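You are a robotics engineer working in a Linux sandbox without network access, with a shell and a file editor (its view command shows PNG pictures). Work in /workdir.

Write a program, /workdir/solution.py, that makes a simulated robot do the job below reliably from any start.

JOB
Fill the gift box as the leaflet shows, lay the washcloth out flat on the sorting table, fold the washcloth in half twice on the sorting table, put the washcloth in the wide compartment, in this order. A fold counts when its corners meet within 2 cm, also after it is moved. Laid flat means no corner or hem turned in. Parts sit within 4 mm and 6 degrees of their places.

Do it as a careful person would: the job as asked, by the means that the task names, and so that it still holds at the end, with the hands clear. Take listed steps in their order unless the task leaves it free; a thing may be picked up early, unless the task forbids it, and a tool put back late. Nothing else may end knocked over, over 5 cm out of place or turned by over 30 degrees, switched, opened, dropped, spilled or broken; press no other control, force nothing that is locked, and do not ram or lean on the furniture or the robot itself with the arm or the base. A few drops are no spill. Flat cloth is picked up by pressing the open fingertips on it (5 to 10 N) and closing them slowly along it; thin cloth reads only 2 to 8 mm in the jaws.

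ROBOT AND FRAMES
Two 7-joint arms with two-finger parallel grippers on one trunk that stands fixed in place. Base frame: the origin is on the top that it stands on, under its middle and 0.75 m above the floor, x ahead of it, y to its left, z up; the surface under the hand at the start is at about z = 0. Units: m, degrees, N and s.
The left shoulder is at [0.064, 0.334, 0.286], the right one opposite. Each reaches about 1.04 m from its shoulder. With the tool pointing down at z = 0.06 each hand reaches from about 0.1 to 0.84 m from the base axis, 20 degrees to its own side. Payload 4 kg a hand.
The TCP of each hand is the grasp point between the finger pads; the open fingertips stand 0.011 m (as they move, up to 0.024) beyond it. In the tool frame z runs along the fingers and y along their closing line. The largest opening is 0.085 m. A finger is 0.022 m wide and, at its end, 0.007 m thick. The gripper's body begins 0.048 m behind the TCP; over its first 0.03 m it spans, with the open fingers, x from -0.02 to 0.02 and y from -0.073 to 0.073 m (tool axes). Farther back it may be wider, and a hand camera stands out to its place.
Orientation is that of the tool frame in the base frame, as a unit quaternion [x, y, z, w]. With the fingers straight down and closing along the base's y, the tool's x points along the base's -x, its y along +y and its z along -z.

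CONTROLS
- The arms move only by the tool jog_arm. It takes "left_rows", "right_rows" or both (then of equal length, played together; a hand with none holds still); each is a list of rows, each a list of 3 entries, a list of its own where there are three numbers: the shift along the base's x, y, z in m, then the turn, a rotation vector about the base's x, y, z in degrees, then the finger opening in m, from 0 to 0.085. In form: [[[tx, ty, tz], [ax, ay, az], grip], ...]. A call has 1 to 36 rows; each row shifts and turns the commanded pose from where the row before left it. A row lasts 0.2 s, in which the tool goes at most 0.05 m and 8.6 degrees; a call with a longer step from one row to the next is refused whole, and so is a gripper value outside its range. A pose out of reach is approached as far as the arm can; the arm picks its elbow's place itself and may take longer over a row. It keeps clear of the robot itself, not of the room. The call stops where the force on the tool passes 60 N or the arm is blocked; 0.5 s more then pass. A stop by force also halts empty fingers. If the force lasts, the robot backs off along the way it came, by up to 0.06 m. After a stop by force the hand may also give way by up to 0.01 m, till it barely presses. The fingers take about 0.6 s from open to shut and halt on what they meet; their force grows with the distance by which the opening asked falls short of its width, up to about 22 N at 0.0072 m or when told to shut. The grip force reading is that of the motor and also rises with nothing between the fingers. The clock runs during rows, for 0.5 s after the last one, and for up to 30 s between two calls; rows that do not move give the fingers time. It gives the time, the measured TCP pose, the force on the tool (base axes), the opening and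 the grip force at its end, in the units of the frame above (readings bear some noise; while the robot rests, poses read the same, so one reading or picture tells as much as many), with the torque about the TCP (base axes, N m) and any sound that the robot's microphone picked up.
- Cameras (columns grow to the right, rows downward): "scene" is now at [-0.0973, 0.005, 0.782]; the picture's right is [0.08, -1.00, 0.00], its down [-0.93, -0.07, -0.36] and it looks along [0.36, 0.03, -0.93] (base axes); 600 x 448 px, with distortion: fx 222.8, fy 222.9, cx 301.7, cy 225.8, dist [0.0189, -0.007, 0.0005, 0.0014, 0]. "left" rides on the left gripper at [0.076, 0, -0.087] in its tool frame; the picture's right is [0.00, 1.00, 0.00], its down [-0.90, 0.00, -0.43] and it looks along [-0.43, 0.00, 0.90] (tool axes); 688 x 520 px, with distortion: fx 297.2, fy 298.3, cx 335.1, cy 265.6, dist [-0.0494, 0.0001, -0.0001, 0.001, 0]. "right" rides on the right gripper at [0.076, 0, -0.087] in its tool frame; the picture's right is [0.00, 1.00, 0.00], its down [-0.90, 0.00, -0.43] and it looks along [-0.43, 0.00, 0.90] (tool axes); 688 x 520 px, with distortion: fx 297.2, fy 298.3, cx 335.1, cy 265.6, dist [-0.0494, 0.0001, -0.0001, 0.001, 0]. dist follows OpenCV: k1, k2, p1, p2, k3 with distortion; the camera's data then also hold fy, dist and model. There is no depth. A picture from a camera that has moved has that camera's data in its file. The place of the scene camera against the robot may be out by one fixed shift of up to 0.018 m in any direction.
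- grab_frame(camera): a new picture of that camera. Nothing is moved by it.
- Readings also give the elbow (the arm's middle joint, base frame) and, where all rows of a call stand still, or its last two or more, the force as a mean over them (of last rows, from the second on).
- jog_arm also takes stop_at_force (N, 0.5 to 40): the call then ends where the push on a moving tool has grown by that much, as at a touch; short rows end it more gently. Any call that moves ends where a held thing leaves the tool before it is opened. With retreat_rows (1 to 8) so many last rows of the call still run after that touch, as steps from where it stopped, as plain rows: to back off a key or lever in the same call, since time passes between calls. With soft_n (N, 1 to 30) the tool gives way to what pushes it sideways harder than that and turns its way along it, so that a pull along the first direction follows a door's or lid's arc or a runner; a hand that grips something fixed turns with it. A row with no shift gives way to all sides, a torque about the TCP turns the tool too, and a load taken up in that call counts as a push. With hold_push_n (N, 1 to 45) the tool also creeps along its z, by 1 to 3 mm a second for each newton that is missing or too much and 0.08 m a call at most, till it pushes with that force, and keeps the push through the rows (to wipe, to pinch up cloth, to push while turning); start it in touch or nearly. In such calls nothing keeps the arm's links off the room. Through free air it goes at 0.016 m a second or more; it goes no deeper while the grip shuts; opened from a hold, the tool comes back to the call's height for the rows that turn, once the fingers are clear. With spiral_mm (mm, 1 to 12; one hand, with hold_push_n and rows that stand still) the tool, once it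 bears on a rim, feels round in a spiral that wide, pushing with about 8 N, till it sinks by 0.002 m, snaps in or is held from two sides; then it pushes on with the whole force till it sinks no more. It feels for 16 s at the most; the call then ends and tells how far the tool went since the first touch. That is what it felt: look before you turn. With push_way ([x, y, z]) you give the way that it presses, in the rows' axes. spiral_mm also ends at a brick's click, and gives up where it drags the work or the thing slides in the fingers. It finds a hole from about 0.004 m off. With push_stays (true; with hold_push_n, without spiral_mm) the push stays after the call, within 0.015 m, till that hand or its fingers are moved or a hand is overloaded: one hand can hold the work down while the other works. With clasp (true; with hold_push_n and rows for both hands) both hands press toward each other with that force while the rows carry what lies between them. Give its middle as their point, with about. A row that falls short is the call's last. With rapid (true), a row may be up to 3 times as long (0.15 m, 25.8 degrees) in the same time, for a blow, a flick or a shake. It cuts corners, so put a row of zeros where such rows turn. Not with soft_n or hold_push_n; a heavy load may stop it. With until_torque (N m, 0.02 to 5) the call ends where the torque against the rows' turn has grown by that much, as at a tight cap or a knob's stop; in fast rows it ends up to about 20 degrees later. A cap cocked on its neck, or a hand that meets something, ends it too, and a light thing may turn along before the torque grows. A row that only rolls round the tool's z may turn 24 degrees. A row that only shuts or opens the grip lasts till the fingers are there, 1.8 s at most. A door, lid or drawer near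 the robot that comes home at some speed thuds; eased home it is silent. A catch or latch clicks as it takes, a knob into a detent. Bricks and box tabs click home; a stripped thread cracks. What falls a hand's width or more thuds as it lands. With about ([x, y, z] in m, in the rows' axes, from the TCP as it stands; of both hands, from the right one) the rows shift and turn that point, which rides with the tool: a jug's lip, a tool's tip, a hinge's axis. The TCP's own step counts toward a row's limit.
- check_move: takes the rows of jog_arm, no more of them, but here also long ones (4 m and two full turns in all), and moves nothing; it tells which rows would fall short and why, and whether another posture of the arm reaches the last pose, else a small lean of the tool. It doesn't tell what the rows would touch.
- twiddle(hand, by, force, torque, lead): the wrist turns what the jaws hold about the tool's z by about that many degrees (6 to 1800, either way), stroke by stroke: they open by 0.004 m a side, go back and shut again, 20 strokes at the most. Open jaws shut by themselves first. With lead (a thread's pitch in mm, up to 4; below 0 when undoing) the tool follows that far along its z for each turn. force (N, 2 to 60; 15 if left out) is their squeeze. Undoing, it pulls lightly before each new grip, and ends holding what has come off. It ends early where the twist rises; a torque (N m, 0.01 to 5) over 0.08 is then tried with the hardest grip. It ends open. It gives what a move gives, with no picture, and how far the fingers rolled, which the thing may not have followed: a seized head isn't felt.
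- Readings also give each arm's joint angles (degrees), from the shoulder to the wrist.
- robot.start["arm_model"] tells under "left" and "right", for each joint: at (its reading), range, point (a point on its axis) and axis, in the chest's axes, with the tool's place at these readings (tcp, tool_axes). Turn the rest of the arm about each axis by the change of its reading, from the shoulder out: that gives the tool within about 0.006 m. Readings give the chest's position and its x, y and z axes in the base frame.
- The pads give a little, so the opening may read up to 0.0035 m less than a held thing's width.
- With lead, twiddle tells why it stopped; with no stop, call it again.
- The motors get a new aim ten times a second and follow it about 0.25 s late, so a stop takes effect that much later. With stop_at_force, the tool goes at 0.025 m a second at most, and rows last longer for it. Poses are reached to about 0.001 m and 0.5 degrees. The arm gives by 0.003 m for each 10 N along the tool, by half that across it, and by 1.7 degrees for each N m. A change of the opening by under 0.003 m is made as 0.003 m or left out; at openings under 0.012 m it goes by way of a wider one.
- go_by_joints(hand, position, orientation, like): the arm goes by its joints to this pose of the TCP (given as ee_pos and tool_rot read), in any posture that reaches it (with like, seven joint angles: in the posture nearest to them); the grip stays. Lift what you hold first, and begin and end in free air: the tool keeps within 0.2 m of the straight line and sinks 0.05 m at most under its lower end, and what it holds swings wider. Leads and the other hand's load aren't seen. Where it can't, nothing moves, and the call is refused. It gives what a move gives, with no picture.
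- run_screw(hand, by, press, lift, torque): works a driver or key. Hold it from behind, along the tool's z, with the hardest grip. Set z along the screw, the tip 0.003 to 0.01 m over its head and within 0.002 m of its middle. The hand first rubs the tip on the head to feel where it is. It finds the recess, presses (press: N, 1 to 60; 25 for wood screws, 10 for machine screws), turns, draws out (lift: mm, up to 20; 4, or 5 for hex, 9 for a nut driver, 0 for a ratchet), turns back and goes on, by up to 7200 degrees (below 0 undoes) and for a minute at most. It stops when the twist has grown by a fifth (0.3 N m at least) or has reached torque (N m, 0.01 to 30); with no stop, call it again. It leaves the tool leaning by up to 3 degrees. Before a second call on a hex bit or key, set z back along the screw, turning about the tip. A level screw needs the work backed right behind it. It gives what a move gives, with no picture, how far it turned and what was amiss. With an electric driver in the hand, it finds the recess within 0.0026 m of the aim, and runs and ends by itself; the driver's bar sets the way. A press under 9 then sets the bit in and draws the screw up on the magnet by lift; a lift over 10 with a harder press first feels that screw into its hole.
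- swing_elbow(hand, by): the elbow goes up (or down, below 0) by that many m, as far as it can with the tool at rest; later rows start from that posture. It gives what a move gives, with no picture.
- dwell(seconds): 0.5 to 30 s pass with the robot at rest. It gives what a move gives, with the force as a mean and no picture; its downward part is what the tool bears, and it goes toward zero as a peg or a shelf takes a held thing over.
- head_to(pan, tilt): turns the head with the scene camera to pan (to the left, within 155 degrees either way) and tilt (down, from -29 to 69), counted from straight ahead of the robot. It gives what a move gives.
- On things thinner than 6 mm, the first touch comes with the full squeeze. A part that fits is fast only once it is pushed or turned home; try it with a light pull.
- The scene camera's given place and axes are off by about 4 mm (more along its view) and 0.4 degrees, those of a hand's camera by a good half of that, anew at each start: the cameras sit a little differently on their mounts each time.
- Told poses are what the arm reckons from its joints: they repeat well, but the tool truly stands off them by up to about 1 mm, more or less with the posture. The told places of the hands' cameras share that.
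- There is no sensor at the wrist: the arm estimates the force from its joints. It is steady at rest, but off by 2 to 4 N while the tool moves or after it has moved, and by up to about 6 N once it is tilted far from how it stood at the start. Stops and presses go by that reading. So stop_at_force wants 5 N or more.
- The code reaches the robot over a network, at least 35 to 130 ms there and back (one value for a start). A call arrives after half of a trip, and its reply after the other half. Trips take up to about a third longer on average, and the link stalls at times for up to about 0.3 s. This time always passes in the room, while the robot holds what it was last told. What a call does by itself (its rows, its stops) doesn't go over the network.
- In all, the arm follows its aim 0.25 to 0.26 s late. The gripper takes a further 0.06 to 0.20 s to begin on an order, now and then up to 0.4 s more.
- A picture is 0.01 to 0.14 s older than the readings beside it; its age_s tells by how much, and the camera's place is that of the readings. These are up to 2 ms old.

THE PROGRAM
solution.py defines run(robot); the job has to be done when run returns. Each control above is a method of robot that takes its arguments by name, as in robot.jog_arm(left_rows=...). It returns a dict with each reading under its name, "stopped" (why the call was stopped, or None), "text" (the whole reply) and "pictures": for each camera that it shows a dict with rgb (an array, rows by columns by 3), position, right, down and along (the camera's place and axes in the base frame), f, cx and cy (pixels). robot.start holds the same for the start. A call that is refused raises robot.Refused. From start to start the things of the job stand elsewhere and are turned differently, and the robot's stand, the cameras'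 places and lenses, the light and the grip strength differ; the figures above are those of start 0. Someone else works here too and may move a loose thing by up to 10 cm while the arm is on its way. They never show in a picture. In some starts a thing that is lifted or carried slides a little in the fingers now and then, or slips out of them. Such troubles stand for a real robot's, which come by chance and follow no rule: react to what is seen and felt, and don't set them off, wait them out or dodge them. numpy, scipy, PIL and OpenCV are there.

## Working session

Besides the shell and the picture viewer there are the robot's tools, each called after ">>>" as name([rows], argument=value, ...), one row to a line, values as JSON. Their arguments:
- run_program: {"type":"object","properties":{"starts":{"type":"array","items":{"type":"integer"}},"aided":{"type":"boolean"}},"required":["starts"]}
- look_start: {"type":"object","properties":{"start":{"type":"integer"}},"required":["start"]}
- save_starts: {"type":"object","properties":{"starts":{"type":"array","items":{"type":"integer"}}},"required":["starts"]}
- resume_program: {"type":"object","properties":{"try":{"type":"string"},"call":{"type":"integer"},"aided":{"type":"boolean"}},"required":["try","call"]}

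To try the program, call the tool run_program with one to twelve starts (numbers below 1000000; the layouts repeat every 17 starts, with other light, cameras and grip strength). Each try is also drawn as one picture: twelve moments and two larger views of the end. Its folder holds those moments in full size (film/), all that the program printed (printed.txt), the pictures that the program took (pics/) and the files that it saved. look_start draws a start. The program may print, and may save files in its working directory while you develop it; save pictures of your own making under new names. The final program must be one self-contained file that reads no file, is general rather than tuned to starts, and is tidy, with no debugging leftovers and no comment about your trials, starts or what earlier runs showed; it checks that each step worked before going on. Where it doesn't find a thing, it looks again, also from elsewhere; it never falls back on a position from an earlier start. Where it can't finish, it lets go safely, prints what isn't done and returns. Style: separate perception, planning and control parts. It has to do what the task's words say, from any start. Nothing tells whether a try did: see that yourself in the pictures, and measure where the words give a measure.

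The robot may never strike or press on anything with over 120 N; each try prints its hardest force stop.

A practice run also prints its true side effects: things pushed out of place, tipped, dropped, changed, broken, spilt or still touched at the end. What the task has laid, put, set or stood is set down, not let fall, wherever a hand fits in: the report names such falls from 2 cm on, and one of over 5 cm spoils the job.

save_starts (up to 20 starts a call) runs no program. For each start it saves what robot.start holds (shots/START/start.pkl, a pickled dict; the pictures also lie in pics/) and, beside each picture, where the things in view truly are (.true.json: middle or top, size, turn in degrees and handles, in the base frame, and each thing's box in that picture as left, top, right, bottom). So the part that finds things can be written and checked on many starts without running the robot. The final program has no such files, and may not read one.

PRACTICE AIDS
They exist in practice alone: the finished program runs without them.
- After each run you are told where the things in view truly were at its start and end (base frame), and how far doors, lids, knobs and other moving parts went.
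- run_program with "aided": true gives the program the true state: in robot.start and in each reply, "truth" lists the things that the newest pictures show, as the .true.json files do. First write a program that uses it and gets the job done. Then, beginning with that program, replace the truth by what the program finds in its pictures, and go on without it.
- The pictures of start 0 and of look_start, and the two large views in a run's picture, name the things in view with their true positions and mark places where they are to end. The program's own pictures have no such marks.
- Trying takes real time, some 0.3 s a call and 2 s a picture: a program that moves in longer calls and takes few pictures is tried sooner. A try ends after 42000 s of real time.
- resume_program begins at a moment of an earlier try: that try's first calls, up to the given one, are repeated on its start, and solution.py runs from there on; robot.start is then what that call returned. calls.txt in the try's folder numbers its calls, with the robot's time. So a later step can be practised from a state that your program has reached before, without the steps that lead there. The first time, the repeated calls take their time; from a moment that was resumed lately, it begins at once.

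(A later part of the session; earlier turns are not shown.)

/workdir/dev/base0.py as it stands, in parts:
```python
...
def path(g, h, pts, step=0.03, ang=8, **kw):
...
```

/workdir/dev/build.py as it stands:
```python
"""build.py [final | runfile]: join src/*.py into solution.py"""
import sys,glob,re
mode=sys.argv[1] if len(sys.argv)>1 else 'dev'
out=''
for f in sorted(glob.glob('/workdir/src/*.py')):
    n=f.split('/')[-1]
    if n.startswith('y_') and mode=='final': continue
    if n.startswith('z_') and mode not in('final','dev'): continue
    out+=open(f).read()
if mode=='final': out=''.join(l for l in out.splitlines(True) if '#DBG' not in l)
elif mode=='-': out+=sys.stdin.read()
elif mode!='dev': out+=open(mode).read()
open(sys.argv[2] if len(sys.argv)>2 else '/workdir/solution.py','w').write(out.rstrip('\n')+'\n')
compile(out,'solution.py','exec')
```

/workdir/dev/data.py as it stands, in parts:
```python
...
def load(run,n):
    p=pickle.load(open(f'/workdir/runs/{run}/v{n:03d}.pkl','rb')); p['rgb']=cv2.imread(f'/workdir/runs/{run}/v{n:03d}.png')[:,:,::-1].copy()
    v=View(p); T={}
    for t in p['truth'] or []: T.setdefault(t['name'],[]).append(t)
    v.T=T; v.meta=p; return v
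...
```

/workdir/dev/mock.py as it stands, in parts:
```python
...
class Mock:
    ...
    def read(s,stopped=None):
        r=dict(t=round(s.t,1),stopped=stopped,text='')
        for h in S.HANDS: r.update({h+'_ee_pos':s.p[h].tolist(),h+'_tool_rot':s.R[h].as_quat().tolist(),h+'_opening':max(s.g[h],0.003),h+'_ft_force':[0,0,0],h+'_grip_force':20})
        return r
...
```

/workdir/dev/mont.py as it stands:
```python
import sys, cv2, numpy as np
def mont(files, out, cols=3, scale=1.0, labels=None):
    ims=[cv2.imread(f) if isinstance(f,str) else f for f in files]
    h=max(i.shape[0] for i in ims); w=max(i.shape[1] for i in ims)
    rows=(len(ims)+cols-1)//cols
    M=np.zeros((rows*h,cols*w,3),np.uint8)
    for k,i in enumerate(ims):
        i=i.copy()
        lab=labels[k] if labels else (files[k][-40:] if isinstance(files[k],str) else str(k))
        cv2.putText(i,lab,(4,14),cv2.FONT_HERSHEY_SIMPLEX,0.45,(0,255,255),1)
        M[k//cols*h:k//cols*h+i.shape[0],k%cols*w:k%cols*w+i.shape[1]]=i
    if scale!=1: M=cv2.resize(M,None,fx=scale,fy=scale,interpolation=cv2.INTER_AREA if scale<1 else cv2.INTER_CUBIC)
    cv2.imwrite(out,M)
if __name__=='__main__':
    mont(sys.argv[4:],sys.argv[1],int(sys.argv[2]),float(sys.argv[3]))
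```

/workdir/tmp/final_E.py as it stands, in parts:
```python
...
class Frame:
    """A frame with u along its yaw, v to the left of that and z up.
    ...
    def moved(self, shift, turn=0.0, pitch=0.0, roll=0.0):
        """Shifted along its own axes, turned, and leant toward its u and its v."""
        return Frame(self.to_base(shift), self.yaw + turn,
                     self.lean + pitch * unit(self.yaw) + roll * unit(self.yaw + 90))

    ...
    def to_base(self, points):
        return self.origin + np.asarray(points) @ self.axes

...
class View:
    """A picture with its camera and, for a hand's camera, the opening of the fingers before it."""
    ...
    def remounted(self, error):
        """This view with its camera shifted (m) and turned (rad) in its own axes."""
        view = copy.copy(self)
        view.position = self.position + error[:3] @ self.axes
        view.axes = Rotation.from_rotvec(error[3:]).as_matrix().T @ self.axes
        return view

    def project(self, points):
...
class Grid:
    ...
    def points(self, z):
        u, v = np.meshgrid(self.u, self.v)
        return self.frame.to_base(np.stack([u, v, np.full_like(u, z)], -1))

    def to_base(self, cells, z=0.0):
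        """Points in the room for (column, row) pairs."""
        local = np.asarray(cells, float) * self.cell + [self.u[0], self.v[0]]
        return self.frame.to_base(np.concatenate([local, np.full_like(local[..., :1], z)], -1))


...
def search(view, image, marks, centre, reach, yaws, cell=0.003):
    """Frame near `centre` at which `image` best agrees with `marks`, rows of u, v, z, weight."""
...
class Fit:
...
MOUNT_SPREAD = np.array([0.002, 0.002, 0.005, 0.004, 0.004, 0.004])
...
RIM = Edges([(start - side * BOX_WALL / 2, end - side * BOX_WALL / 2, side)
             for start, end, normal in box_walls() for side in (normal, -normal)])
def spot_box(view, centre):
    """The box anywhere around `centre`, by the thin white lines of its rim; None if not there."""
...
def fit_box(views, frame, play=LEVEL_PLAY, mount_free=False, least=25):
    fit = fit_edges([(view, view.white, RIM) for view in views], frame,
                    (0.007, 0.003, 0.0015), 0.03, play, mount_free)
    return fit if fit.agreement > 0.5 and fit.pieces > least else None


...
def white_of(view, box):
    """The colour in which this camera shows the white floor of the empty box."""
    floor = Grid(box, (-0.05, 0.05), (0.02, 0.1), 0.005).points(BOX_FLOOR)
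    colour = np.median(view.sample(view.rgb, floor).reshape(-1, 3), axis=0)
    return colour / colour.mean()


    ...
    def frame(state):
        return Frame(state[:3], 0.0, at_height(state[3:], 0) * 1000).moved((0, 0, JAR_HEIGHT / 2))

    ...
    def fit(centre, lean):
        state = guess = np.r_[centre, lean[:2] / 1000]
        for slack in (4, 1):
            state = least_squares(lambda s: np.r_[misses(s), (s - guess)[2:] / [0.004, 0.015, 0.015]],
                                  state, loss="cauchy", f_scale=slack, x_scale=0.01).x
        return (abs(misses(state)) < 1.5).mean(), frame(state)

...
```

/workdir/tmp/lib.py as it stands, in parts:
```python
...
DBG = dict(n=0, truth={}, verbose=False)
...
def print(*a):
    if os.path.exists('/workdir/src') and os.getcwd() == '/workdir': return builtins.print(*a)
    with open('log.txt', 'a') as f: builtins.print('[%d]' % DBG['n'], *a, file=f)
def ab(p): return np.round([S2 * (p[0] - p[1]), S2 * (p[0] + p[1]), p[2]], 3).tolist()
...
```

>>> resume_program(try="159_start257", call=41, aided=true)

```text
start 257: the program ran to its end; ended at 73 s after 1 calls; force stops 0; side effects: gift long is still touched; picture: runs/162_start257/film.png
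truly, at the start (base frame, m): long strip middle [0.531, -0.516, 0.028], turned -45.0 degrees; short strip middle [0.46, -0.587, 0.028], turned -45.0 degrees; short strip middle [0.495, -0.551, 0.028], turned -45.0 degrees; pink jar middle [0.418, -0.633, 0.04], turned -7.0 degrees; yellow jar middle [0.42, -0.769, 0.04], turned -88.0 degrees; green jar middle [0.365, -0.58, 0.04], turned -32.0 degrees; purple jar middle [0.311, -0.633, 0.04], turned -107.0 degrees; orange jar middle [0.475, -0.717, 0.04], turned 19.0 degrees; blue jar middle [0.364, -0.686, 0.04], turned -82.0 degrees; washcloth middle [0.06, -0.143, 0.022], its own corners [[0.095, -0.177, 0.003], [0.057, -0.065, 0.007], [0.008, -0.168, 0.035], [0.061, -0.25, 0.003]], 28% lying open; sorting table top [0.327, -0.224, 0.0], turned -45.0 degrees; wide compartment top [0.33, -0.417, 0.01], turned -45.0 degrees; gift leaflet middle [0.392, -0.066, 0.133], turned -60.0 degrees; gift box middle [0.292, -0.455, 0.031], turned -45.0 degrees; gift board middle [0.371, -0.534, 0.01], turned -45.0 degrees
truly, at the end (base frame, m): long strip middle [0.23, -0.517, 0.071], turned -44.0 degrees; short strip middle [0.46, -0.587, 0.028], turned -45.0 degrees; short strip middle [0.495, -0.551, 0.028], turned -45.0 degrees; pink jar middle [0.418, -0.633, 0.04], turned -7.0 degrees; green jar middle [0.365, -0.58, 0.04], turned -32.0 degrees; purple jar middle [0.311, -0.634, 0.04], turned -107.0 degrees; orange jar middle [0.475, -0.717, 0.04], turned 19.0 degrees; washcloth middle [0.06, -0.143, 0.022], its own corners [[0.095, -0.177, 0.003], [0.057, -0.065, 0.007], [0.008, -0.168, 0.035], [0.061, -0.25, 0.003]], 28% lying open; sorting table top [0.327, -0.224, 0.0], turned -45.0 degrees; wide compartment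 top [0.33, -0.417, 0.01], turned -45.0 degrees; gift box middle [0.292, -0.455, 0.031], turned -45.0 degrees; gift board middle [0.371, -0.534, 0.01], turned -45.0 degrees; gift leaflet middle [0.392, -0.066, 0.133], turned -60.0 degrees
start strip in box [  0.  -87.7  71. ] 1.0 0 [0.051, 0.092] box [0.528, -0.115, 0.031] -45.0 tip [ -1.  -87.2  67.5] yaw 136.46 [-0.15, 0.06, 0.0] F [0.283, 0.849, -0.5] T [0.0, 0.127, -0.09] 0.003 None
```

>>> resume_program(try="159_start257", call=42, aided=true)

```text
start 257: the program ran to its end; ended at 76 s after 1 calls; force stops 0; side effects: gift long is still touched; picture: runs/163_start257/film.png
truly, at the start (base frame, m): long strip middle [0.531, -0.516, 0.028], turned -45.0 degrees; short strip middle [0.46, -0.587, 0.028], turned -45.0 degrees; short strip middle [0.495, -0.551, 0.028], turned -45.0 degrees; pink jar middle [0.418, -0.633, 0.04], turned -7.0 degrees; yellow jar middle [0.42, -0.769, 0.04], turned -88.0 degrees; green jar middle [0.365, -0.58, 0.04], turned -32.0 degrees; purple jar middle [0.311, -0.633, 0.04], turned -107.0 degrees; orange jar middle [0.475, -0.717, 0.04], turned 19.0 degrees; blue jar middle [0.364, -0.686, 0.04], turned -82.0 degrees; washcloth middle [0.06, -0.143, 0.022], its own corners [[0.095, -0.177, 0.003], [0.057, -0.065, 0.007], [0.008, -0.168, 0.035], [0.061, -0.25, 0.003]], 28% lying open; sorting table top [0.327, -0.224, 0.0], turned -45.0 degrees; wide compartment top [0.33, -0.417, 0.01], turned -45.0 degrees; gift leaflet middle [0.392, -0.066, 0.133], turned -60.0 degrees; gift box middle [0.292, -0.455, 0.031], turned -45.0 degrees; gift board middle [0.371, -0.534, 0.01], turned -45.0 degrees
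truly, at the end (base frame, m): long strip middle [0.23, -0.517, 0.059], turned -44.0 degrees; short strip middle [0.46, -0.587, 0.028], turned -45.0 degrees; short strip middle [0.495, -0.551, 0.028], turned -45.0 degrees; pink jar middle [0.418, -0.633, 0.04], turned -7.0 degrees; green jar middle [0.365, -0.58, 0.04], turned -32.0 degrees; purple jar middle [0.311, -0.634, 0.04], turned -107.0 degrees; orange jar middle [0.475, -0.717, 0.04], turned 19.0 degrees; washcloth middle [0.06, -0.143, 0.022], its own corners [[0.095, -0.177, 0.003], [0.057, -0.065, 0.007], [0.008, -0.168, 0.035], [0.061, -0.25, 0.003]], 28% lying open; sorting table top [0.327, -0.224, 0.0], turned -45.0 degrees; wide compartment top [0.33, -0.416, 0.01], turned -45.0 degrees; gift box middle [0.292, -0.454, 0.031], turned -45.0 degrees; gift board middle [0.371, -0.534, 0.01], turned -45.0 degrees; gift leaflet middle [0.392, -0.066, 0.133], turned -60.0 degrees
start strip in box [  0.7 -88.4  59. ] 1.0 5 [0.031, 0.086] box [0.528, -0.115, 0.031] -45.0 tip [ -0.1 -88.3  54. ] yaw 136.31 [-0.301, 0.121, 0.0] F [-0.141, 1.273, -0.5] T [-0.148, -0.078, -0.1] 0.0033 stopped in row 13 (right hand): the force on the tool changed by as much as was asked; the commanded pose now lies on the row's line, as far along as the tool got
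```

```bash
cd /workdir; cp tmp/final_E.py solution.py; cat src/n_worker.py; sed -n 1,110p src/f_parts.py
```

```text
# ======================================================================================
# The job: getting to know the table
# ======================================================================================

class Worker:
    """What the steps of the job share: the arms, the room and the ways between places."""

    def __init__(self, arms, room):
        self.arms, self.room = arms, room

    def travel(self, hand, goal, step=0.045):
        """An arm that falls short gets a second go with its elbow raised, if need be by a detour."""
        arms = self.arms
        with suppress(Stopped):
            return arms.go(hand, *plan_route(self.room, arms.pose(hand), goal), step=step)
        arms.raise_elbow(hand)
        direct = plan_route(self.room, arms.pose(hand), goal)
        routes = itertools.chain([direct], plan_detours(self.room, arms.pose(hand), goal))
        arms.go(hand, *next((route for route in routes if arms.can_follow({hand: route})), direct), step=step)

    def park(self, hand):
        arms = self.arms
        if span(arms.pose(hand).p, PARKED[hand].p) < 0.02:
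            return
        try:
            self.travel(hand, PARKED[hand])
        except Stopped:
            if self.room.clearance(arms.pose(hand)) < 0.1 or arms.pose(hand).p[2] < 0.2:
                raise
        arms.raise_elbow(hand)
        arms.unwind(hand, PARKED[hand])

    def look_from(self, hand, pose):
        self.travel(hand, pose)
        return self.arms.look(hand)

    def look_at(self, hand, target, height, yaws):
        """A picture of `target`, from as near to the best place as the arm gets.

        The fingers open to clear the view unless they hold something.
        """
        pose = plan_view(self.room, hand, np.asarray(target), height, yaws)
        try:
            self.travel(hand, pose.opened(0.0) if self.arms.grips_something(hand) else pose)
        except Stopped:
            if self.arms.reading["stopped"]:
                raise
        return self.arms.look(hand)

    def follow_box(self, *views):
        """Measure the box again in pictures of the right hand: it stands on a loose board."""
        old = self.room.box
        fit = fit_box(views, old, least=18)
        print("  box", fit and (np.round((fit.frame.origin - old.origin) * 1e3, 1), "%.2f" % (fit.frame.yaw - old.yaw), fit.pieces)) #DBG
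        if fit is None:
            target = old.at(0, 0, BOX_RIM)
            fit = spot_box(self.look_at("right", target, 0.35, [self.arms.pose("right").yaw]), target)
            if fit is None:
                raise Failed("the box is not in sight")
        self.room.move_box(fit.frame)

    def let_down(self):
        """Set down whatever the hands still hold right where they are, and raise them."""
        for hand in HANDS:
            with suppress(Failed):
                pose = self.arms.pose(hand)
                if self.arms.grips_something(hand):
                    self.arms.probe({hand: pose.raised(-pose.tip[2])})
                    self.arms.set_grip(hand, min(self.arms.opening(hand) + 0.015, WIDE_OPEN))
                pose = self.arms.pose(hand)
                self.arms.go(hand, pose.raised(max(0.0, 0.2 - pose.p[2])))

    def find_leaflet(self):
        """Look from high above, ahead of the robot first and then to the sides."""
        for x, y in ((0.3, -0.13), (0.3, 0.05), (0.4, -0.25), (0.2, -0.1), (0.45, 0.1)):
            view = self.look_at("left", (x, y, 0), 0.5, (225, 180, 270))
            fit = spot_leaflet(view, (x, y))
            if fit:
                self.room.leaflet = fit.frame
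                return
        raise Failed("the leaflet is not in sight")


class Survey(Worker):

    def rise(self):
        """Nothing is known of the table yet: the hands go straight up, and the right one aside."""
        poses = {hand: self.arms.pose(hand) for hand in HANDS}
        with suppress(Stopped):
            self.arms.move({hand: [pose.raised(max(0.0, 0.36 - pose.p[2]))] for hand, pose in poses.items()})
        with suppress(Failed):
            self.arms.unwind("right", PARKED["right"].raised(0.08))

    def find_box(self):
        """Measure the box; its rim and floor also tell how the right camera sits and tints."""
        for x, y in ((0.38, -0.5), (0.3, -0.35), (0.5, -0.35), (0.25, -0.6), (0.5, -0.6)):
            overview = self.look_at("right", (x, y, 0), 0.45, (45, 90, 135))
            fit = spot_box(overview, (x, y))
            if fit:
                self.room.box = box = fit.frame
                views = [self.look_at("right", box.at(0.02, -0.05, BOX_RIM), height, [box.yaw + turn])
                         for height, turn in ((0.2, 90), (0.17, 180), (0.2, 270))]
                fit = fit_box([overview] + views, box, mount_free=True)
            if fit:
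                self.room.box, self.arms.mount["right"] = fit.frame, fit.mount
                self.arms.cast["right"] = white_of(views[0], fit.frame)
                print("box", ab(fit.frame.origin), fit.frame.yaw, fit.agreement, fit.mount) #DBG
                return
        raise Failed("the gift box is not in sight")

    def adjust_left_camera(self):
        box = self.room.box
        view = self.look_at("left", box.at(0, 0.03, BOX_RIM), 0.24, [box.yaw + 180, box.yaw + 270])
        fit = fit_box([view], box, NO_PLAY, mount_free=True)
        if fit:
            self.arms.mount["left"] = fit.mount
        self.arms.cast["left"] = white_of(view, box)

    def read_leaflet(self):
        for u, height in ((0.1, 0.27), (0.13, 0.23), (-0.1, 0.27), (0.0, 0.33)):
            leaflet = self.room.leaflet
            view = self.look_at("left", leaflet.at(u, 0, 0.04), height, [leaflet.yaw + 270])
            rows = read_plan(view, leaflet)
            if rows:
                return rows
            self.find_leaflet()
        raise Failed("the leaflet's plan could not be read")

    def explore(self, look_at_parts):
        """Find everything on the table; returns the rows of jars that the leaflet shows."""
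        for tries_left in (2, 1, 0):
            try:
                self.rise()
                self.find_leaflet()
                self.park("left")
                self.find_box()
                look_at_parts()
                self.adjust_left_camera()
                return self.read_leaflet()
            except Failed as trouble:
                if not tries_left:
                    raise
                print("Looking around once more:", trouble)


# ======================================================================================
# Perception: jars, strips and the leaflet's plan
# ======================================================================================

# Hue, its tolerance and the least saturation of each jar, under white light.
COLOURS = {"orange": (25, 12, 0.66), "yellow": (49, 11, 0.55), "green": (137, 30, 0.25),
           "blue": (217, 16, 0.36), "purple": (259, 23, 0.22), "pink": (329, 24, 0.2)}
ROUND = np.array([unit(angle) for angle in range(0, 361, 15)])
LID_BORDER = Edges([(LID_RADIUS * a, LID_RADIUS * b, -unit(bearing(a + b)))
                    for a, b in zip(ROUND, ROUND[1:])])
JAR_HULL = np.concatenate([radius * ROUND[1:] - UP * depth for radius, depth in (
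    (LID_RADIUS, 0), (JAR_RADIUS, 0.02), (JAR_RADIUS, 0.028), (JAR_RADIUS, JAR_HEIGHT))])


def white_of(view, box):
    """The colour in which this camera shows the white floor of the empty box."""
    floor = Grid(box, (-0.05, 0.05), (0.02, 0.1), 0.005).points(BOX_FLOOR)
    colour = np.median(view.sample(view.rgb, floor).reshape(-1, 3), axis=0)
    return colour / colour.mean()


def colour_mask(hsv, colour, pale=1.0):
    """`pale` scales the least saturation."""
    hue, tolerance, saturation = COLOURS[colour]
    return ((abs(wrap(hsv[..., 0] - hue)) < tolerance) & (hsv[..., 1] > pale * saturation)
            & (hsv[..., 2] > 0.05))


def patches(mask, least, thinnest=3):
    """Contours of the patches in `mask` that have at least so many pixels, without thin spurs."""
    disc = np.hypot(*np.indices((thinnest, thinnest)) - thinnest // 2) < thinnest / 2
    mask = cv2.morphologyEx(mask.astype(np.uint8), cv2.MORPH_OPEN, disc.astype(np.uint8))
    contours = cv2.findContours(mask, cv2.RETR_EXTERNAL, cv2.CHAIN_APPROX_NONE)[0]
    return [contour[:, 0] for contour in contours if cv2.contourArea(contour) >= least]


def spot_jars(view, colour):
    """Rough places of the patches that have a jar's colour and size, the likeliest first."""
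    found = []
    for pixels in patches(colour_mask(view.hsv, colour), 60):
        if view.rays(pixels)[:, 2].max() < -0.2:
            rim = view.on_level(pixels, 0.06)
            area = cv2.contourArea(rim[:, :2].astype(np.float32))
            if 0.0006 < area < 0.0045:
                found.append((abs(area - 0.002), rim.mean(0)))
    return [place for _, place in sorted(found, key=lambda pair: pair[0])]


def outline_jar(views, colour, place, lying=False):
    """The frame on the lid of the jar near `place`, by its coloured silhouette; or None.

    The lid and the shoulder have to fill the silhouette; label and shadow may hide the rest.
    A `lying` one is tried pointing all ways.
    """
    ways, reaches = ROUND[1:, :2].T, []
    for view in views:
        thinnest = 3 if lying else 1 + 2 * round(0.9 / math.dist(view.position, place))
        near = [pixels for pixels in patches(colour_mask(view.hsv, colour), 30, thinnest)
                if span(view.on_level(pixels.mean(0), 0.05)[0], place) < 0.06]
        if not near:
            return None
        reaches.append((np.concatenate(near) @ ways).max(0) + 0.8)

    def frame(state):
        return Frame(state[:3], 0.0, at_height(state[3:], 0) * 1000).moved((0, 0, JAR_HEIGHT / 2))

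    def misses(state):
        models = [view.project(frame(state).to_base(JAR_HULL)) @ ways for view in views]
        return np.concatenate([np.clip(reach, model[:-len(ways.T)].max(0), model.max(0)) - reach
                               for model, reach in zip(models, reaches)])

    def fit(centre, lean):
        state = guess = np.r_[centre, lean[:2] / 1000]
        for slack in (4, 1):
            state = least_squares(lambda s: np.r_[misses(s), (s - guess)[2:] / [0.004, 0.015, 0.015]],
                                  state, loss="cauchy", f_scale=slack, x_scale=0.01).x
        return (abs(misses(state)) < 1.5).mean(), frame(state)

    if lying:
        centre = views[0].on_level(2 * ways @ reaches[0] / len(ways.T), BOARD_TOP + JAR_RADIUS)[0]
        share, lid = max((fit(centre, 90 * unit(way)) for way in range(0, 360, 60)),
                         key=lambda pair: pair[0])
        DBG["share"] = share #DBG
        return lid if share > 0.87 and abs(lid.tilt - 90) < 25 else None
    share, lid = fit(at_height(place, 0.038), np.zeros(3))
    DBG["share"] = share #DBG
    return lid if share > 0.55 else None


def fit_lid(views, colour, lid, play=(0.01, 0.01, 0.005, 0, 15, 15), least=18):
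    """The frame on the jar's lid near `lid`, by the lid's rim and the jar's flanks; or None."""
    if lid is None or not all(lid_shows(view, colour, lid) for view in views):
        return None
    sights = []
    for view in views:
        unlike = view.log_rgb - np.median(view.sample(view.log_rgb, lid.to_base(0.01 * ROUND)), axis=0)
        ways = bearing(lid.to_local(view.position)) + np.r_[-108:-60:12, 60:108:12]
        flanks = Edges([(JAR_RADIUS * unit(way) - UP * 0.021, JAR_RADIUS * unit(way + 12) - UP * 0.021,
                         -unit(way + 6)) for way in ways])
        sights += [(view, -np.sqrt(np.linalg.norm(unlike, axis=2) + 0.3), LID_BORDER),
                   (view, -np.sqrt(2 * unlike.std(2) + 0.3), flanks)]
    fit = fit_edges(sights, lid, (0.004, 0.002, 0.001), 0.02, play)
    DBG["lid_fit"] = fit #DBG
    return fit.frame if fit.pieces > least * len(views) else None


def lid_shows(view, colour, lid):
    """Whether the colour, paled by glare or not, fills the middle of `lid`."""
    coloured = colour_mask(view.hsv, colour, pale=0.85) & view.past_fingers
    return view.sample(coloured, lid.to_base(0.012 * ROUND)).mean() > 0.9
```

```bash
cd /workdir; cat src/e_shapes.py; cat dev/data.py | head -30
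```

```text
# ======================================================================================
# Perception: things of known shape
# ======================================================================================

def search(view, image, marks, centre, reach, yaws, cell=0.003):
    """Frame near `centre` at which `image` best agrees with `marks`, rows of u, v, z, weight."""
    rim = math.ceil(np.linalg.norm(marks[:, :2], axis=1).max() / cell) + 1
    count = 2 * round(reach / cell) + 1
    bounds = np.array([-(count // 2 + rim), count // 2 + rim + 0.5]) * cell
    grid = Grid(Frame(at_height(centre, 0), 0), bounds, bounds, cell)
    levels = {z: view.sample(image, grid.points(z)) for z in set(marks[:, 2])}
    best = (-np.inf, None)
    for yaw in yaws:
        offsets = (marks[:, :2] @ Frame(None, yaw).axes[:2, :2] / cell).round().astype(int) + rim
        score = sum(weight * levels[z][row:row + count, column:column + count]
                    for (column, row), (z, weight) in zip(offsets, marks[:, 2:].astype(float)))
        if score.max() > best[0]:
            row, column = np.unravel_index(score.argmax(), score.shape)
            best = score.max(), Frame(grid.to_base([column + rim, row + rim]), float(yaw))
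    return best[1]


class Edges:
    """Straight borders of a thing in its own frame, cut into short pieces."""

    def __init__(self, borders, piece=0.016):
        """`borders` holds start, end and the side on which the picture's values are higher."""
        points, inward = [], []
        for start, end, side in borders:
            count = max(1, round(math.dist(start, end) / piece))
            points += list(np.linspace(start, end, count * 9).reshape(count, 9, 3))
            inward += [side] * count
        self.points, self.inward = np.array(points), np.array(inward, float)

    def marks(self, gap):
        """Marks for `search`: on the thing and beside it, `gap` from each piece."""
        return np.concatenate([
            np.column_stack([(self.points[:, 4] + sign * gap * self.inward).round(3),
                             np.full(len(self.points), sign)]) for sign in (1, -1)])

    def sight(self, view, image, frame, reach, contrast):
        """Which pieces show within `reach` metres of their places, their pixels and normals."""
        points = frame.to_base(self.points)
        pixels = view.project(points)
        along = pixels[:, -1] - pixels[:, 0]
        normal = along[:, ::-1] * [1, -1] / (np.linalg.norm(along, axis=1)[:, None] + 1e-9)
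        inward = view.project(points[:, 4] + 0.001 * self.inward @ frame.axes) - pixels[:, 4]
        normal *= np.sign((normal * inward).sum(1))[:, None]
        most = max(2.0, reach * view.matrix[0, 0] / math.dist(points.mean((0, 1)), view.position))
        steps = np.arange(-most - 1.5, most + 1.6, 0.25)
        across = pixels[:, :, None] + steps[:, None] * normal[:, None, None]
        profiles = view.at_pixels(image, across).mean(1)
        rise = profiles[:, 8:] - profiles[:, :-8]
        peak = rise[:, 2:-2].argmax(1) + 2
        left, top, right = (rise[np.arange(len(rise)), peak + k] for k in (-2, 0, 2))
        shift = steps[peak + 4] + 0.25 * (right - left) / np.maximum(2 * top - left - right, 1e-9)
        in_view = view.at_pixels(view.past_fingers, across).min((1, 2)) > 0.99
        seen = in_view & (top > contrast) & (top >= np.maximum(left, right))
        return seen, in_view, pixels[:, 4] + shift[:, None] * normal, normal


@dataclass
class Fit:
    """A fitted frame, the error of the camera's mount, and how well the borders agree."""
    frame: Frame
    mount: np.ndarray
    agreement: float
    pieces: int


MOUNT_SPREAD = np.array([0.002, 0.002, 0.005, 0.004, 0.004, 0.004])
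LEVEL_PLAY, NO_PLAY = (0.02, 0.02, 0, 5, 0, 0), (0,) * 6


def fit_edges(sights, frame, reaches, contrast, play=LEVEL_PLAY, mount_free=False):
    """Move `frame` till the borders meet those in the pictures; `sights` are (view, image, edges).

    `play` tells how far the frame may be off, in the order of Frame.moved.
    """
    spread = np.r_[play, MOUNT_SPREAD * mount_free]
    free = np.flatnonzero(spread)
    state = np.zeros(len(free))

    def unpack(state):
        values = np.zeros(len(spread))
        values[free] = state * spread[free]
        return frame.moved(values[:3], *values[3:6]), values[6:]

    def misses(state, found):
        placed, mount = unpack(state)
        return np.concatenate([
            ((view.remounted(mount).project(placed.to_base(edges.points[seen, 4]))
              - pixels[seen]) * normal[seen]).sum(1)
            for (view, _, edges), (seen, _, pixels, normal) in zip(sights, found)])

    for reach in reaches:
        placed, mount = unpack(state)
        found = [edges.sight(view.remounted(mount), image, placed, reach, contrast)
                 for view, image, edges in sights]
        slack = 0.5 + 100 * reach
        state = least_squares(lambda state: np.r_[misses(state, found) / slack, 0.5 * state], state,
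                              loss="cauchy").x
    agreeing = int((abs(misses(state, found)) < 1.2).sum())
    DBG["misses"] = misses(state, found); DBG["found"] = found #DBG
    return Fit(*unpack(state), agreeing / max(1, sum(row[1].sum() for row in found)), agreeing)


def box_walls():
    """Middle lines of the walls' tops, short of the corners, with their normals."""
    u, v = BOX_HALF - BOX_WALL / 2
    return ([((x, 0.006 - v, BOX_RIM), (x, v - 0.006, BOX_RIM), unit(0)) for x in (-u, u)]
            + [((0.006 - u, y, BOX_RIM), (u - 0.006, y, BOX_RIM), unit(90)) for y in (-v, DIVIDER, v)])


RIM = Edges([(start - side * BOX_WALL / 2, end - side * BOX_WALL / 2, side)
             for start, end, normal in box_walls() for side in (normal, -normal)])


def spot_box(view, centre):
    """The box anywhere around `centre`, by the thin white lines of its rim; None if not there."""
    lines = cv2.morphologyEx(view.log_rgb.min(2), cv2.MORPH_TOPHAT, np.ones((7, 7)))
    lines = cv2.GaussianBlur(np.minimum(lines, 0.25) * view.past_fingers, (0, 0), 1.5)
    marks = np.array([(*point, 1) for start, end, _ in box_walls()
                      for point in np.linspace(start, end, round(math.dist(start, end) / 0.015))])
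    frame = search(view, lines, marks, centre, 0.25, range(-180, 180, 2))
    return fit_box([view], frame, mount_free=True)


def fit_box(views, frame, play=LEVEL_PLAY, mount_free=False, least=25):
    fit = fit_edges([(view, view.white, RIM) for view in views], frame,
                    (0.007, 0.003, 0.0015), 0.03, play, mount_free)
    return fit if fit.agreement > 0.5 and fit.pieces > least else None


FACE_UP = np.array([0, LEAFLET_RIDGE, LEAFLET_HEIGHT]) / math.hypot(LEAFLET_RIDGE, LEAFLET_HEIGHT)
LEAFLET_BORDER = Edges(
    [((0.006 - LEAFLET_HALF_WIDTH, 0, 0), (LEAFLET_HALF_WIDTH - 0.006, 0, 0), unit(90))]
    + [(side * LEAFLET_HALF_WIDTH * unit(0) + 0.01 * FACE_UP,
        side * LEAFLET_HALF_WIDTH * unit(0) + 0.15 * FACE_UP, -side * unit(0)) for side in (-1, 1)])


def spot_leaflet(view, centre, reach=0.22):
    """The leaflet that faces the robot, by the foot and the sides of its white front; or None."""
    pale = cv2.GaussianBlur(view.log_rgb.min(2), (0, 0), 1.5)
    pale = np.clip(pale, *np.percentile(pale[view.past_fingers], (30, 97)))
    pale = (pale - pale.mean()) * view.past_fingers
    frame = search(view, pale, LEAFLET_BORDER.marks(0.005), centre, reach, range(-130, -9, 2), 0.004)
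    fit = fit_edges([(view, view.white, LEAFLET_BORDER)], frame, (0.01, 0.004), 0.03)
    return fit if fit.agreement > 0.5 and fit.pieces > 20 else None


import sys,subprocess,pickle,glob,os
sys.path.insert(0,'/workdir/dev'); os.chdir('/workdir')
subprocess.run('echo "" | python3 dev/build.py - tmp/lib.py',shell=True)
exec(open('/workdir/tmp/lib.py').read())
def load(run,n):
    p=pickle.load(open(f'/workdir/runs/{run}/v{n:03d}.pkl','rb')); p['rgb']=cv2.imread(f'/workdir/runs/{run}/v{n:03d}.png')[:,:,::-1].copy()
    v=View(p); T={}
    for t in p['truth'] or []: T.setdefault(t['name'],[]).append(t)
    v.T=T; v.meta=p; return v
RUNS=['039_start%d'%s for s in (0,3,27,48,67,77)]
def show(v,pts=(),gain=1.6,col=(0,255,0)):
    im=cv2.convertScaleAbs(v.rgb[:,:,::-1].copy(),alpha=gain)
    for q in v.project(np.reshape(pts,(-1,3))): cv2.circle(im,tuple((q*16).astype(int).tolist()),12,col,-1,cv2.LINE_AA,4)
    return im
from mont import mont
def calibrated(r):
    V={n:load(r,n) for n in range(1,12)}
    g=fit_box([V[n] for n in (1,2,3,4)],spot_box(V[1],(0.38,-0.5)).frame,mount_free=True)
    l=fit_box([V[11]],g.frame,NO_PLAY,True)
    V={n:load(r,n) for n in range(1,12)}
    V={n:v.remounted(g.mount if n<9 else l.mount) for n,v in V.items()}
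    cr,cl=white_of(V[2],g.frame),white_of(V[11],g.frame)
    for n,v in V.items(): v.cast=cr if n<9 else cl
    return V,g.frame
np.set_printoptions(precision=1,suppress=True,linewidth=200)
def seen(run,n):
    v=load(run,n); v.cast=v.meta['cast']; w=v.remounted(v.meta['mount']); return w
def gray(a,lo,hi): return cv2.cvtColor((np.clip((a-lo)/(hi-lo),0,1)*255).astype(np.uint8),cv2.COLOR_GRAY2BGR)
```

```bash
cd /workdir; cat > tmp/y257.py <<'E'
exec(open('/workdir/dev/data.py').read())
import json
def pic(f):
    p=json.load(open(f[:-4]+'.json')); p['rgb']=cv2.imread(f)[:,:,::-1].copy(); return p
fs=sorted(glob.glob('runs/159_start257/pics/*right.png'),key=lambda f:int(os.path.basename(f).split('_')[0]))
V=[View(pic(f)) for f in fs[1:5]]
f0=spot_box(V[0],(0.38,-0.5)); fit=fit_box(V,f0.frame,mount_free=True)
builtins.print(ab(fit.frame.origin*1e3),fit.frame.yaw,fit.pieces,fit.agreement,fit.mount*1e3)
v=View(pic('runs/159_start257/pics/040_right.png'),white_of(V[1],fit.frame),0.003).remounted(fit.mount)
g=fit_box([v],fit.frame,least=18)
builtins.print(ab(g.frame.origin*1e3),g.frame.yaw,g.pieces,g.agreement, DBG['misses'].round(1))
seen_,inv,px,nm=DBG['found'][0]
im=cv2.resize(v.rgb[:,:,::-1],None,fx=2,fy=2)
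for q in px[seen_]: cv2.circle(im,tuple((q*2+.5).astype(int).tolist()),2,(0,255,0),-1)
for q in v.project(fit.frame.to_base(RIM.points[:,2])): cv2.circle(im,tuple((q*2+.5).astype(int).tolist()),1,(0,0,255),-1)
cv2.imwrite('tmp/a.png',im[150:850,:1000])
E
python3 tmp/y257.py; grep -h -E "^\[.*\] box|  box|trim|end off|seat|above|rough|fine" runs/158_start240/log.txt | head -30
```

```text
[526.802, -114.927, 0.0] -43.670250868917215 389 0.989821882951654 [ -0.3  -1.9  -1.7   2.1  11.4 -22.8]
[526.236, -115.612, 0.0] -43.69355521351979 62 0.9393939393939394 [-0.1 -0.1 -0.1 -0.2  0.2  0.2  0.2  0.4  0.  -0.   0.  -0.1  0.1  0.1  0.   0.  -0.   0.1 -0.  -0.6  0.4  0.3 -0.3  0.  -0.   0.1 -0.   0.3  0.1  0.  -0.2 -0.1 -0.1  0.  -0.1 -0.1 -0.1 -0.1 -0.2
 -0.1 -0.1 -0.1 -0.1 -0.3 -0.2 -0.2 -0.2 -0.2 -0.1 -0.5 -0.4 -0.3 -0.4 -0.3 -0.1 -0.3  0.2  0.3  0.4  0.  -0.1 -0.3]
[5] box [0.527, -0.115, 0.0] -44.87560543988083 0.9876237623762376 [ 0.00069532  0.00088339 -0.00135967 -0.00276835  0.00306355 -0.00069393]
[9]   rough [1.1, -0.1, 0.0] y-0.1 t0/0.0@45 28
[10]   fine [0.8, 0.9, 0.0] y-0.0 t0/0.0@45 27
[11]   box (array([-0.4, -0.1,  0. ]), '-0.00', 65)
[11]   above [-0.4, -0.1, -0.3] y0.0 t2/0.2@15 op 0.0027
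[13]    trim [ 0.4  0.6 -0.5] -0.32 -> [ 0.4 -0.2 -0.2] 0.05
[14]   seat 0.0008 0 [1.4 1.  0.7] False
[14]    end off [0.4 0.3 0.8] -0.15
[15]   box (array([0. , 0.1, 0. ]), '-0.05', 82)
```

```bash
cd /workdir; grep -E "^\[[0-9]*\] box " runs/1[0-5]*/log.txt | sed 's/runs.//; s/.log.txt:/ /' | awk '{split($1,a,"_"); if(!(a[2] in s)){s[a[2]]=1; printf "%s:%.2f ", substr(a[2],6), $7+45}}'; echo; ls -d runs/*/pics | tr '\n' ' ' | cut -c1-1500; echo; ls runs/*/v005.png | wc -l; sed -n 1,75p src/d_view.py
```

```text
152:-0.01 153:0.28 154:-0.09 155:-0.31 156:-0.30 157:-0.34 158:0.06 159:0.09 160:-0.14 161:0.04 162:-0.03 163:-0.06 164:-0.12 165:0.06 166:-0.17 167:0.47 168:-0.05 169:0.09 170:-0.09 171:0.08 172:0.02 173:-0.30 174:0.19 175:0.17 178:-0.02 179:0.11 180:0.04 181:-0.03 182:0.34 183:0.10 184:0.13 185:-0.22 186:-0.14 187:0.14 188:-0.07 190:0.00 191:0.05 192:-0.10 193:-0.15 194:0.29 195:-0.20 196:0.60 197:-0.47 198:0.14 199:0.25 200:-0.01 189:-0.47 201:-0.04 202:-0.06 203:0.04 204:0.12 205:0.06 206:0.21 207:0.18 208:0.07 209:-0.02 210:0.10 225:0.06 226:0.32 227:0.17 228:0.14 242:0.09 235:0.15 236:-0.05 240:0.12 241:0.04 
runs/149_start225/pics runs/150_start225/pics runs/150_start226/pics runs/150_start227/pics runs/150_start228/pics runs/151_start225/pics runs/151_start226/pics runs/151_start227/pics runs/151_start228/pics runs/152_start235/pics runs/152_start236/pics runs/152_start237/pics runs/152_start238/pics runs/152_start239/pics runs/152_start240/pics runs/152_start241/pics runs/152_start242/pics runs/152_start243/pics runs/152_start244/pics runs/152_start245/pics runs/152_start246/pics runs/153_start242/pics runs/154_start242/pics runs/155_start242/pics runs/156_start242/pics runs/157_start242/pics runs/158_start156/pics runs/158_start235/pics runs/158_start236/pics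 runs/158_start240/pics runs/158_start241/pics runs/158_start242/pics runs/159_start247/pics runs/159_start248/pics runs/159_start249/pics runs/159_start250/pics runs/159_start251/pics runs/159_start252/pics runs/159_start253/pics runs/159_start254/pics runs/159_start255/pics runs/159_start256/pics runs/159_start257/pics runs/159_start258/pics runs/160_start257/pics runs/161_start257/pics runs/162_start257/pics runs/163_start257/pics 

200
# ======================================================================================
# Perception: cameras and colours
# ======================================================================================

class View:
    """A picture with its camera and, for a hand's camera, the opening of the fingers before it."""

    def __init__(self, picture, cast=np.ones(3), opening=WIDE_OPEN):
        self.rgb, self.cast, self.opening = np.asarray(picture["rgb"]), cast, opening
        self.position = np.array(picture["position"], float)
        axes = np.array([picture[key] for key in ("right", "down", "along")], float)
        self.axes = Rotation.from_matrix(axes).as_matrix()
        self.matrix = np.array([[picture["f"], 0, picture["cx"]],
                                [0, picture.get("fy", picture["f"]), picture["cy"]], [0, 0, 1]])
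        self.dist = np.array(picture.get("dist", np.zeros(5)), float)

    def remounted(self, error):
        """This view with its camera shifted (m) and turned (rad) in its own axes."""
        view = copy.copy(self)
        view.position = self.position + error[:3] @ self.axes
        view.axes = Rotation.from_rotvec(error[3:]).as_matrix().T @ self.axes
        return view

    def project(self, points):
        local = (np.asarray(points) - self.position) @ self.axes.T
        depth = np.maximum(local[..., 2], 1e-4)
        x, y = local[..., 0] / depth, local[..., 1] / depth
        k1, k2, p1, p2 = self.dist[:4]
        r2 = np.minimum(x * x + y * y, 4.0)
        k = 1 + k1 * r2 + k2 * r2 * r2
        x, y = (x * k + 2 * p1 * x * y + p2 * (r2 + 2 * x * x),
                y * k + p1 * (r2 + 2 * y * y) + 2 * p2 * x * y)
        pixels = np.stack([x, y], -1) * np.diag(self.matrix)[:2] + self.matrix[:2, 2]
        return np.clip(pixels, -1e4, 1e4)

    def rays(self, pixels):
        flat = cv2.undistortPoints(np.array(pixels, float).reshape(-1, 1, 2), self.matrix, self.dist)
        return np.column_stack([flat.reshape(-1, 2), np.ones(len(flat))]) @ self.axes

    def on_level(self, pixels, z):
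        """Where the pixels' rays meet the level at height z."""
        rays = self.rays(pixels)
        return self.position + rays * (z - self.position[2]) / rays[:, 2:]

    @cached_property
    def log_rgb(self):
        return np.log(cv2.GaussianBlur(self.rgb.astype(np.float32), (0, 0), 0.7) + 4)

    @cached_property
    def magenta(self):
        """Red and blue against green: little changed by shadow or by warm or cold light."""
        return self.log_rgb @ np.float32([1, -2, 1])

    @cached_property
    def past_fingers(self):
        """The part of the picture that the fingers leave free."""
        rows, columns = np.indices(self.rgb.shape[:2])
        if self.opening is None:
            return rows >= 0
        x = (columns - self.matrix[0, 2]) / self.matrix[0, 0]
        y = (rows - self.matrix[1, 2]) / self.matrix[1, 1]
        if self.opening < 0.014:
            return y < np.maximum(0.11, 0.5 * abs(x))
        return (y < 0.11) | ((abs(x) < 0.3) & (y < 0.58))

    @cached_property
    def white(self):
        """The darkest channel, as a share of what is bright in the picture."""
        darkest = cv2.GaussianBlur(self.rgb.astype(np.float32), (0, 0), 0.6).min(2)
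        return darkest / np.percentile(darkest, 95)

    @cached_property
    def hsv(self):
        """Hue (degrees), saturation and value, freed of the camera's colour cast."""
        neutral = cv2.GaussianBlur(self.rgb.astype(np.float32), (0, 0), 0.7) / (255 * self.cast)
```

```bash
cd /workdir; grep -n "def plan_view" -A22 src/j_room.py; cat > tmp/yaw.py <<'E'
exec(open('/workdir/dev/data.py').read())
import json
def pic(f):
    p=json.load(open(f[:-4]+'.json')); p['rgb']=cv2.imread(f)[:,:,::-1].copy(); return p
sets={}
for d in sorted(glob.glob('runs/15[29]_*/pics')):
    fs=sorted(glob.glob(d+'/*right.png'),key=lambda f:int(os.path.basename(f).split('_')[0]))
    sets[d.split('start')[1][:3]]=[pic(f) for f in fs[1:6]]
for d in sorted(glob.glob('runs/1[2-5]*/v005.png')):
    r=d.split('/')[1]; s=r.split('start')[1]
    if s in sets or not re.search(r'^\[5\] box ',open('runs/%s/log.txt'%r).read(),re.M): continue
    sets[s]=[load(r,n).meta for n in (2,3,4,5,6)]
out={}
for s,ps in sets.items():
    V=[View(p) for p in ps[:4]]
    f0=spot_box(V[0],(0.38,-0.5)); fit=fit_box(V,f0.frame,mount_free=True)
    found=DBG['found']
    for v in V: v.__dict__={k:v.__dict__[k] for k in ('position','axes','matrix','dist')}
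    out[s]=dict(V=[v.__dict__ for v in V],found=found,origin=fit.frame.origin,yaw=fit.frame.yaw,mount=fit.mount,age=[p.get('age_s') for p in ps[:4]])
pickle.dump(out,open('tmp/yaw.pkl','wb')); builtins.print(len(out))
E
sed -i '2s/import json/import json,re/' tmp/yaw.py; time python3 tmp/yaw.py
```

```text
146:def plan_view(room, hand, target, height, yaws):
147-    """An open hand whose camera is `height` above `target`, with it in the free part of the picture."""
148-    for extra in leans(30):
149-        for yaw in yaws:
150-            pose = Pose(np.zeros(3), yaw, extra, WIDE_OPEN)
151-            camera = pose.rot @ [CAMERA_OFFSET, 0, -CAMERA_HEIGHT]
152-            sight = pose.rot @ [-0.14, 0, 1]
153-            pose = wound(hand, pose.shifted(target - camera - sight * height))
154-            if in_reach(hand, pose) and room.clearance(pose) > 0.025:
155-                return pose
156-    raise Failed("no place to look from")
157-
158-
159-def plan_route(room, start, goal, lowest=0.09):
160-    """Poses that lead from `start` to `goal` over whatever stands between."""
161-    def clear(a, b):
162-        return room.clearance(*(a.blend(b, share) for share in np.linspace(0, 1, 13)))
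163-
164-    need = min(0.025, room.clearance(start) - 0.003, room.clearance(goal) - 0.003)
165-    for height in np.arange(lowest, 0.4, 0.04):
166-        up = start.raised(max(0.0, height - start.p[2]))
167-        over = goal.raised(max(0.0, height - goal.p[2]))
168-        if clear(up, over) > need:
63
real	0m32.509s
user	0m29.270s
sys	0m2.371s
```

```bash
cd /workdir; cat > tmp/yaw2.py <<'E'
exec(open('/workdir/dev/data.py').read())
D=pickle.load(open('tmp/yaw.pkl','rb'))
def mk(d):
    v=View.__new__(View); v.__dict__=dict(d); return v
def refit(d,w,pv,pr=0):
    V=[mk(x) for x in d['V']]; frame=Frame(d['origin'],d['yaw'])
    def un(s): return frame.moved((s[0]*.02,s[1]*.02,0),s[2]*5), s[3:9]*MOUNT_SPREAD, s[9:].reshape(4,6)*np.r_[[pv]*3,[pr]*3]
    def res(s):
        f,m,e=un(s)
        return np.concatenate([((v.remounted(m+k).project(f.to_base(RIM.points[se,4]))-px[se])*nm[se]).sum(1) for v,k,(se,_,px,nm) in zip(V,e,d['found'])])
    s=np.zeros(33); s[3:9]=d['mount']/MOUNT_SPREAD; ok=abs(res(s))<1.0
    s=least_squares(lambda s:np.r_[res(s)[ok]/0.65,w*s[3:]],s).x
    return un(s)
np.set_printoptions(precision=2,suppress=True,linewidth=200)
builtins.print(D['257']['age'],[np.round(ab(v['position']),3).tolist() for v in D['257']['V']])
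builtins.print(refit(D['257'],2,0.0004,0.001)[2]*1e3)
def report(tag,F):
    y=np.array([f.yaw+45 for f,_ in F]); P_=np.array([ab(f.origin*1e3)[:2] for f,_ in F]); P_=(P_-[528,-65]+25)%50-25
    builtins.print(tag,'yaw mean %.2f sd %.2f'%(y.mean(),y.std()),np.sort(abs(y))[-5:],'pos',P_.mean(0),P_.std(0),'mount sd',np.std([m for _,m in F],0)*1e3)
report('old',[(Frame(d['origin'],d['yaw']),d['mount']) for d in D.values()])
for w,pv,pr in ((0.5,0,0),(2,0,0),(4,0,0),(1,0.0004,0),(2,0.0004,0.001)):
    report((w,pv,pr),[refit(d,w,pv,pr)[:2] for d in D.values()])
E
time python3 tmp/yaw2.py
```

```text
[0.067, 0.091, 0.074, 0.068] [[0.622, -0.148, 0.451], [0.549, -0.19, 0.255], [0.573, -0.16, 0.226], [0.549, -0.133, 0.255]]
[[-0.16 -0.39 -0.29  1.24 -0.23 -0.39]
 [ 0.06  0.34  0.32 -0.91  0.03 -0.  ]
 [ 0.11  0.13 -0.03 -0.24  0.33 -0.03]
 [ 0.01 -0.15 -0.01  0.09 -0.03  0.18]]
old yaw mean 0.05 sd 0.26 [0.47 0.47 0.6  0.62 1.33] pos [-0.2   0.02] [0.67 0.54] mount sd [1.39 1.34 2.8  2.81 3.4  5.31]
(0.5, 0, 0) yaw mean 0.04 sd 0.25 [0.42 0.45 0.54 0.57 1.22] pos [-0.18  0.03] [0.66 0.54] mount sd [1.39 1.35 2.8  2.83 3.32 5.22]
(2, 0, 0) yaw mean 0.02 sd 0.13 [0.22 0.25 0.26 0.27 0.52] pos [-0.17  0.04] [0.62 0.55] mount sd [1.37 1.33 2.8  2.87 2.45 2.67]
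(4, 0, 0) yaw mean 0.01 sd 0.13 [0.23 0.24 0.24 0.26 0.33] pos [-0.16  0.04] [0.62 0.56] mount sd [1.32 1.3  2.8  2.62 1.99 1.57]
(1, 0.0004, 0) yaw mean 0.02 sd 0.13 [0.21 0.23 0.24 0.3  0.3 ] pos [-0.14  0.02] [0.62 0.56] mount sd [1.35 1.35 2.79 2.55 2.34 1.75]
(2, 0.0004, 0.001) yaw mean 0.02 sd 0.14 [0.24 0.25 0.25 0.26 0.33] pos [-0.15  0.03] [0.61 0.55] mount sd [1.3  1.33 2.79 2.38 1.99 1.22]
real	0m13.837s
user	0m19.261s
sys	0m0.097s
```

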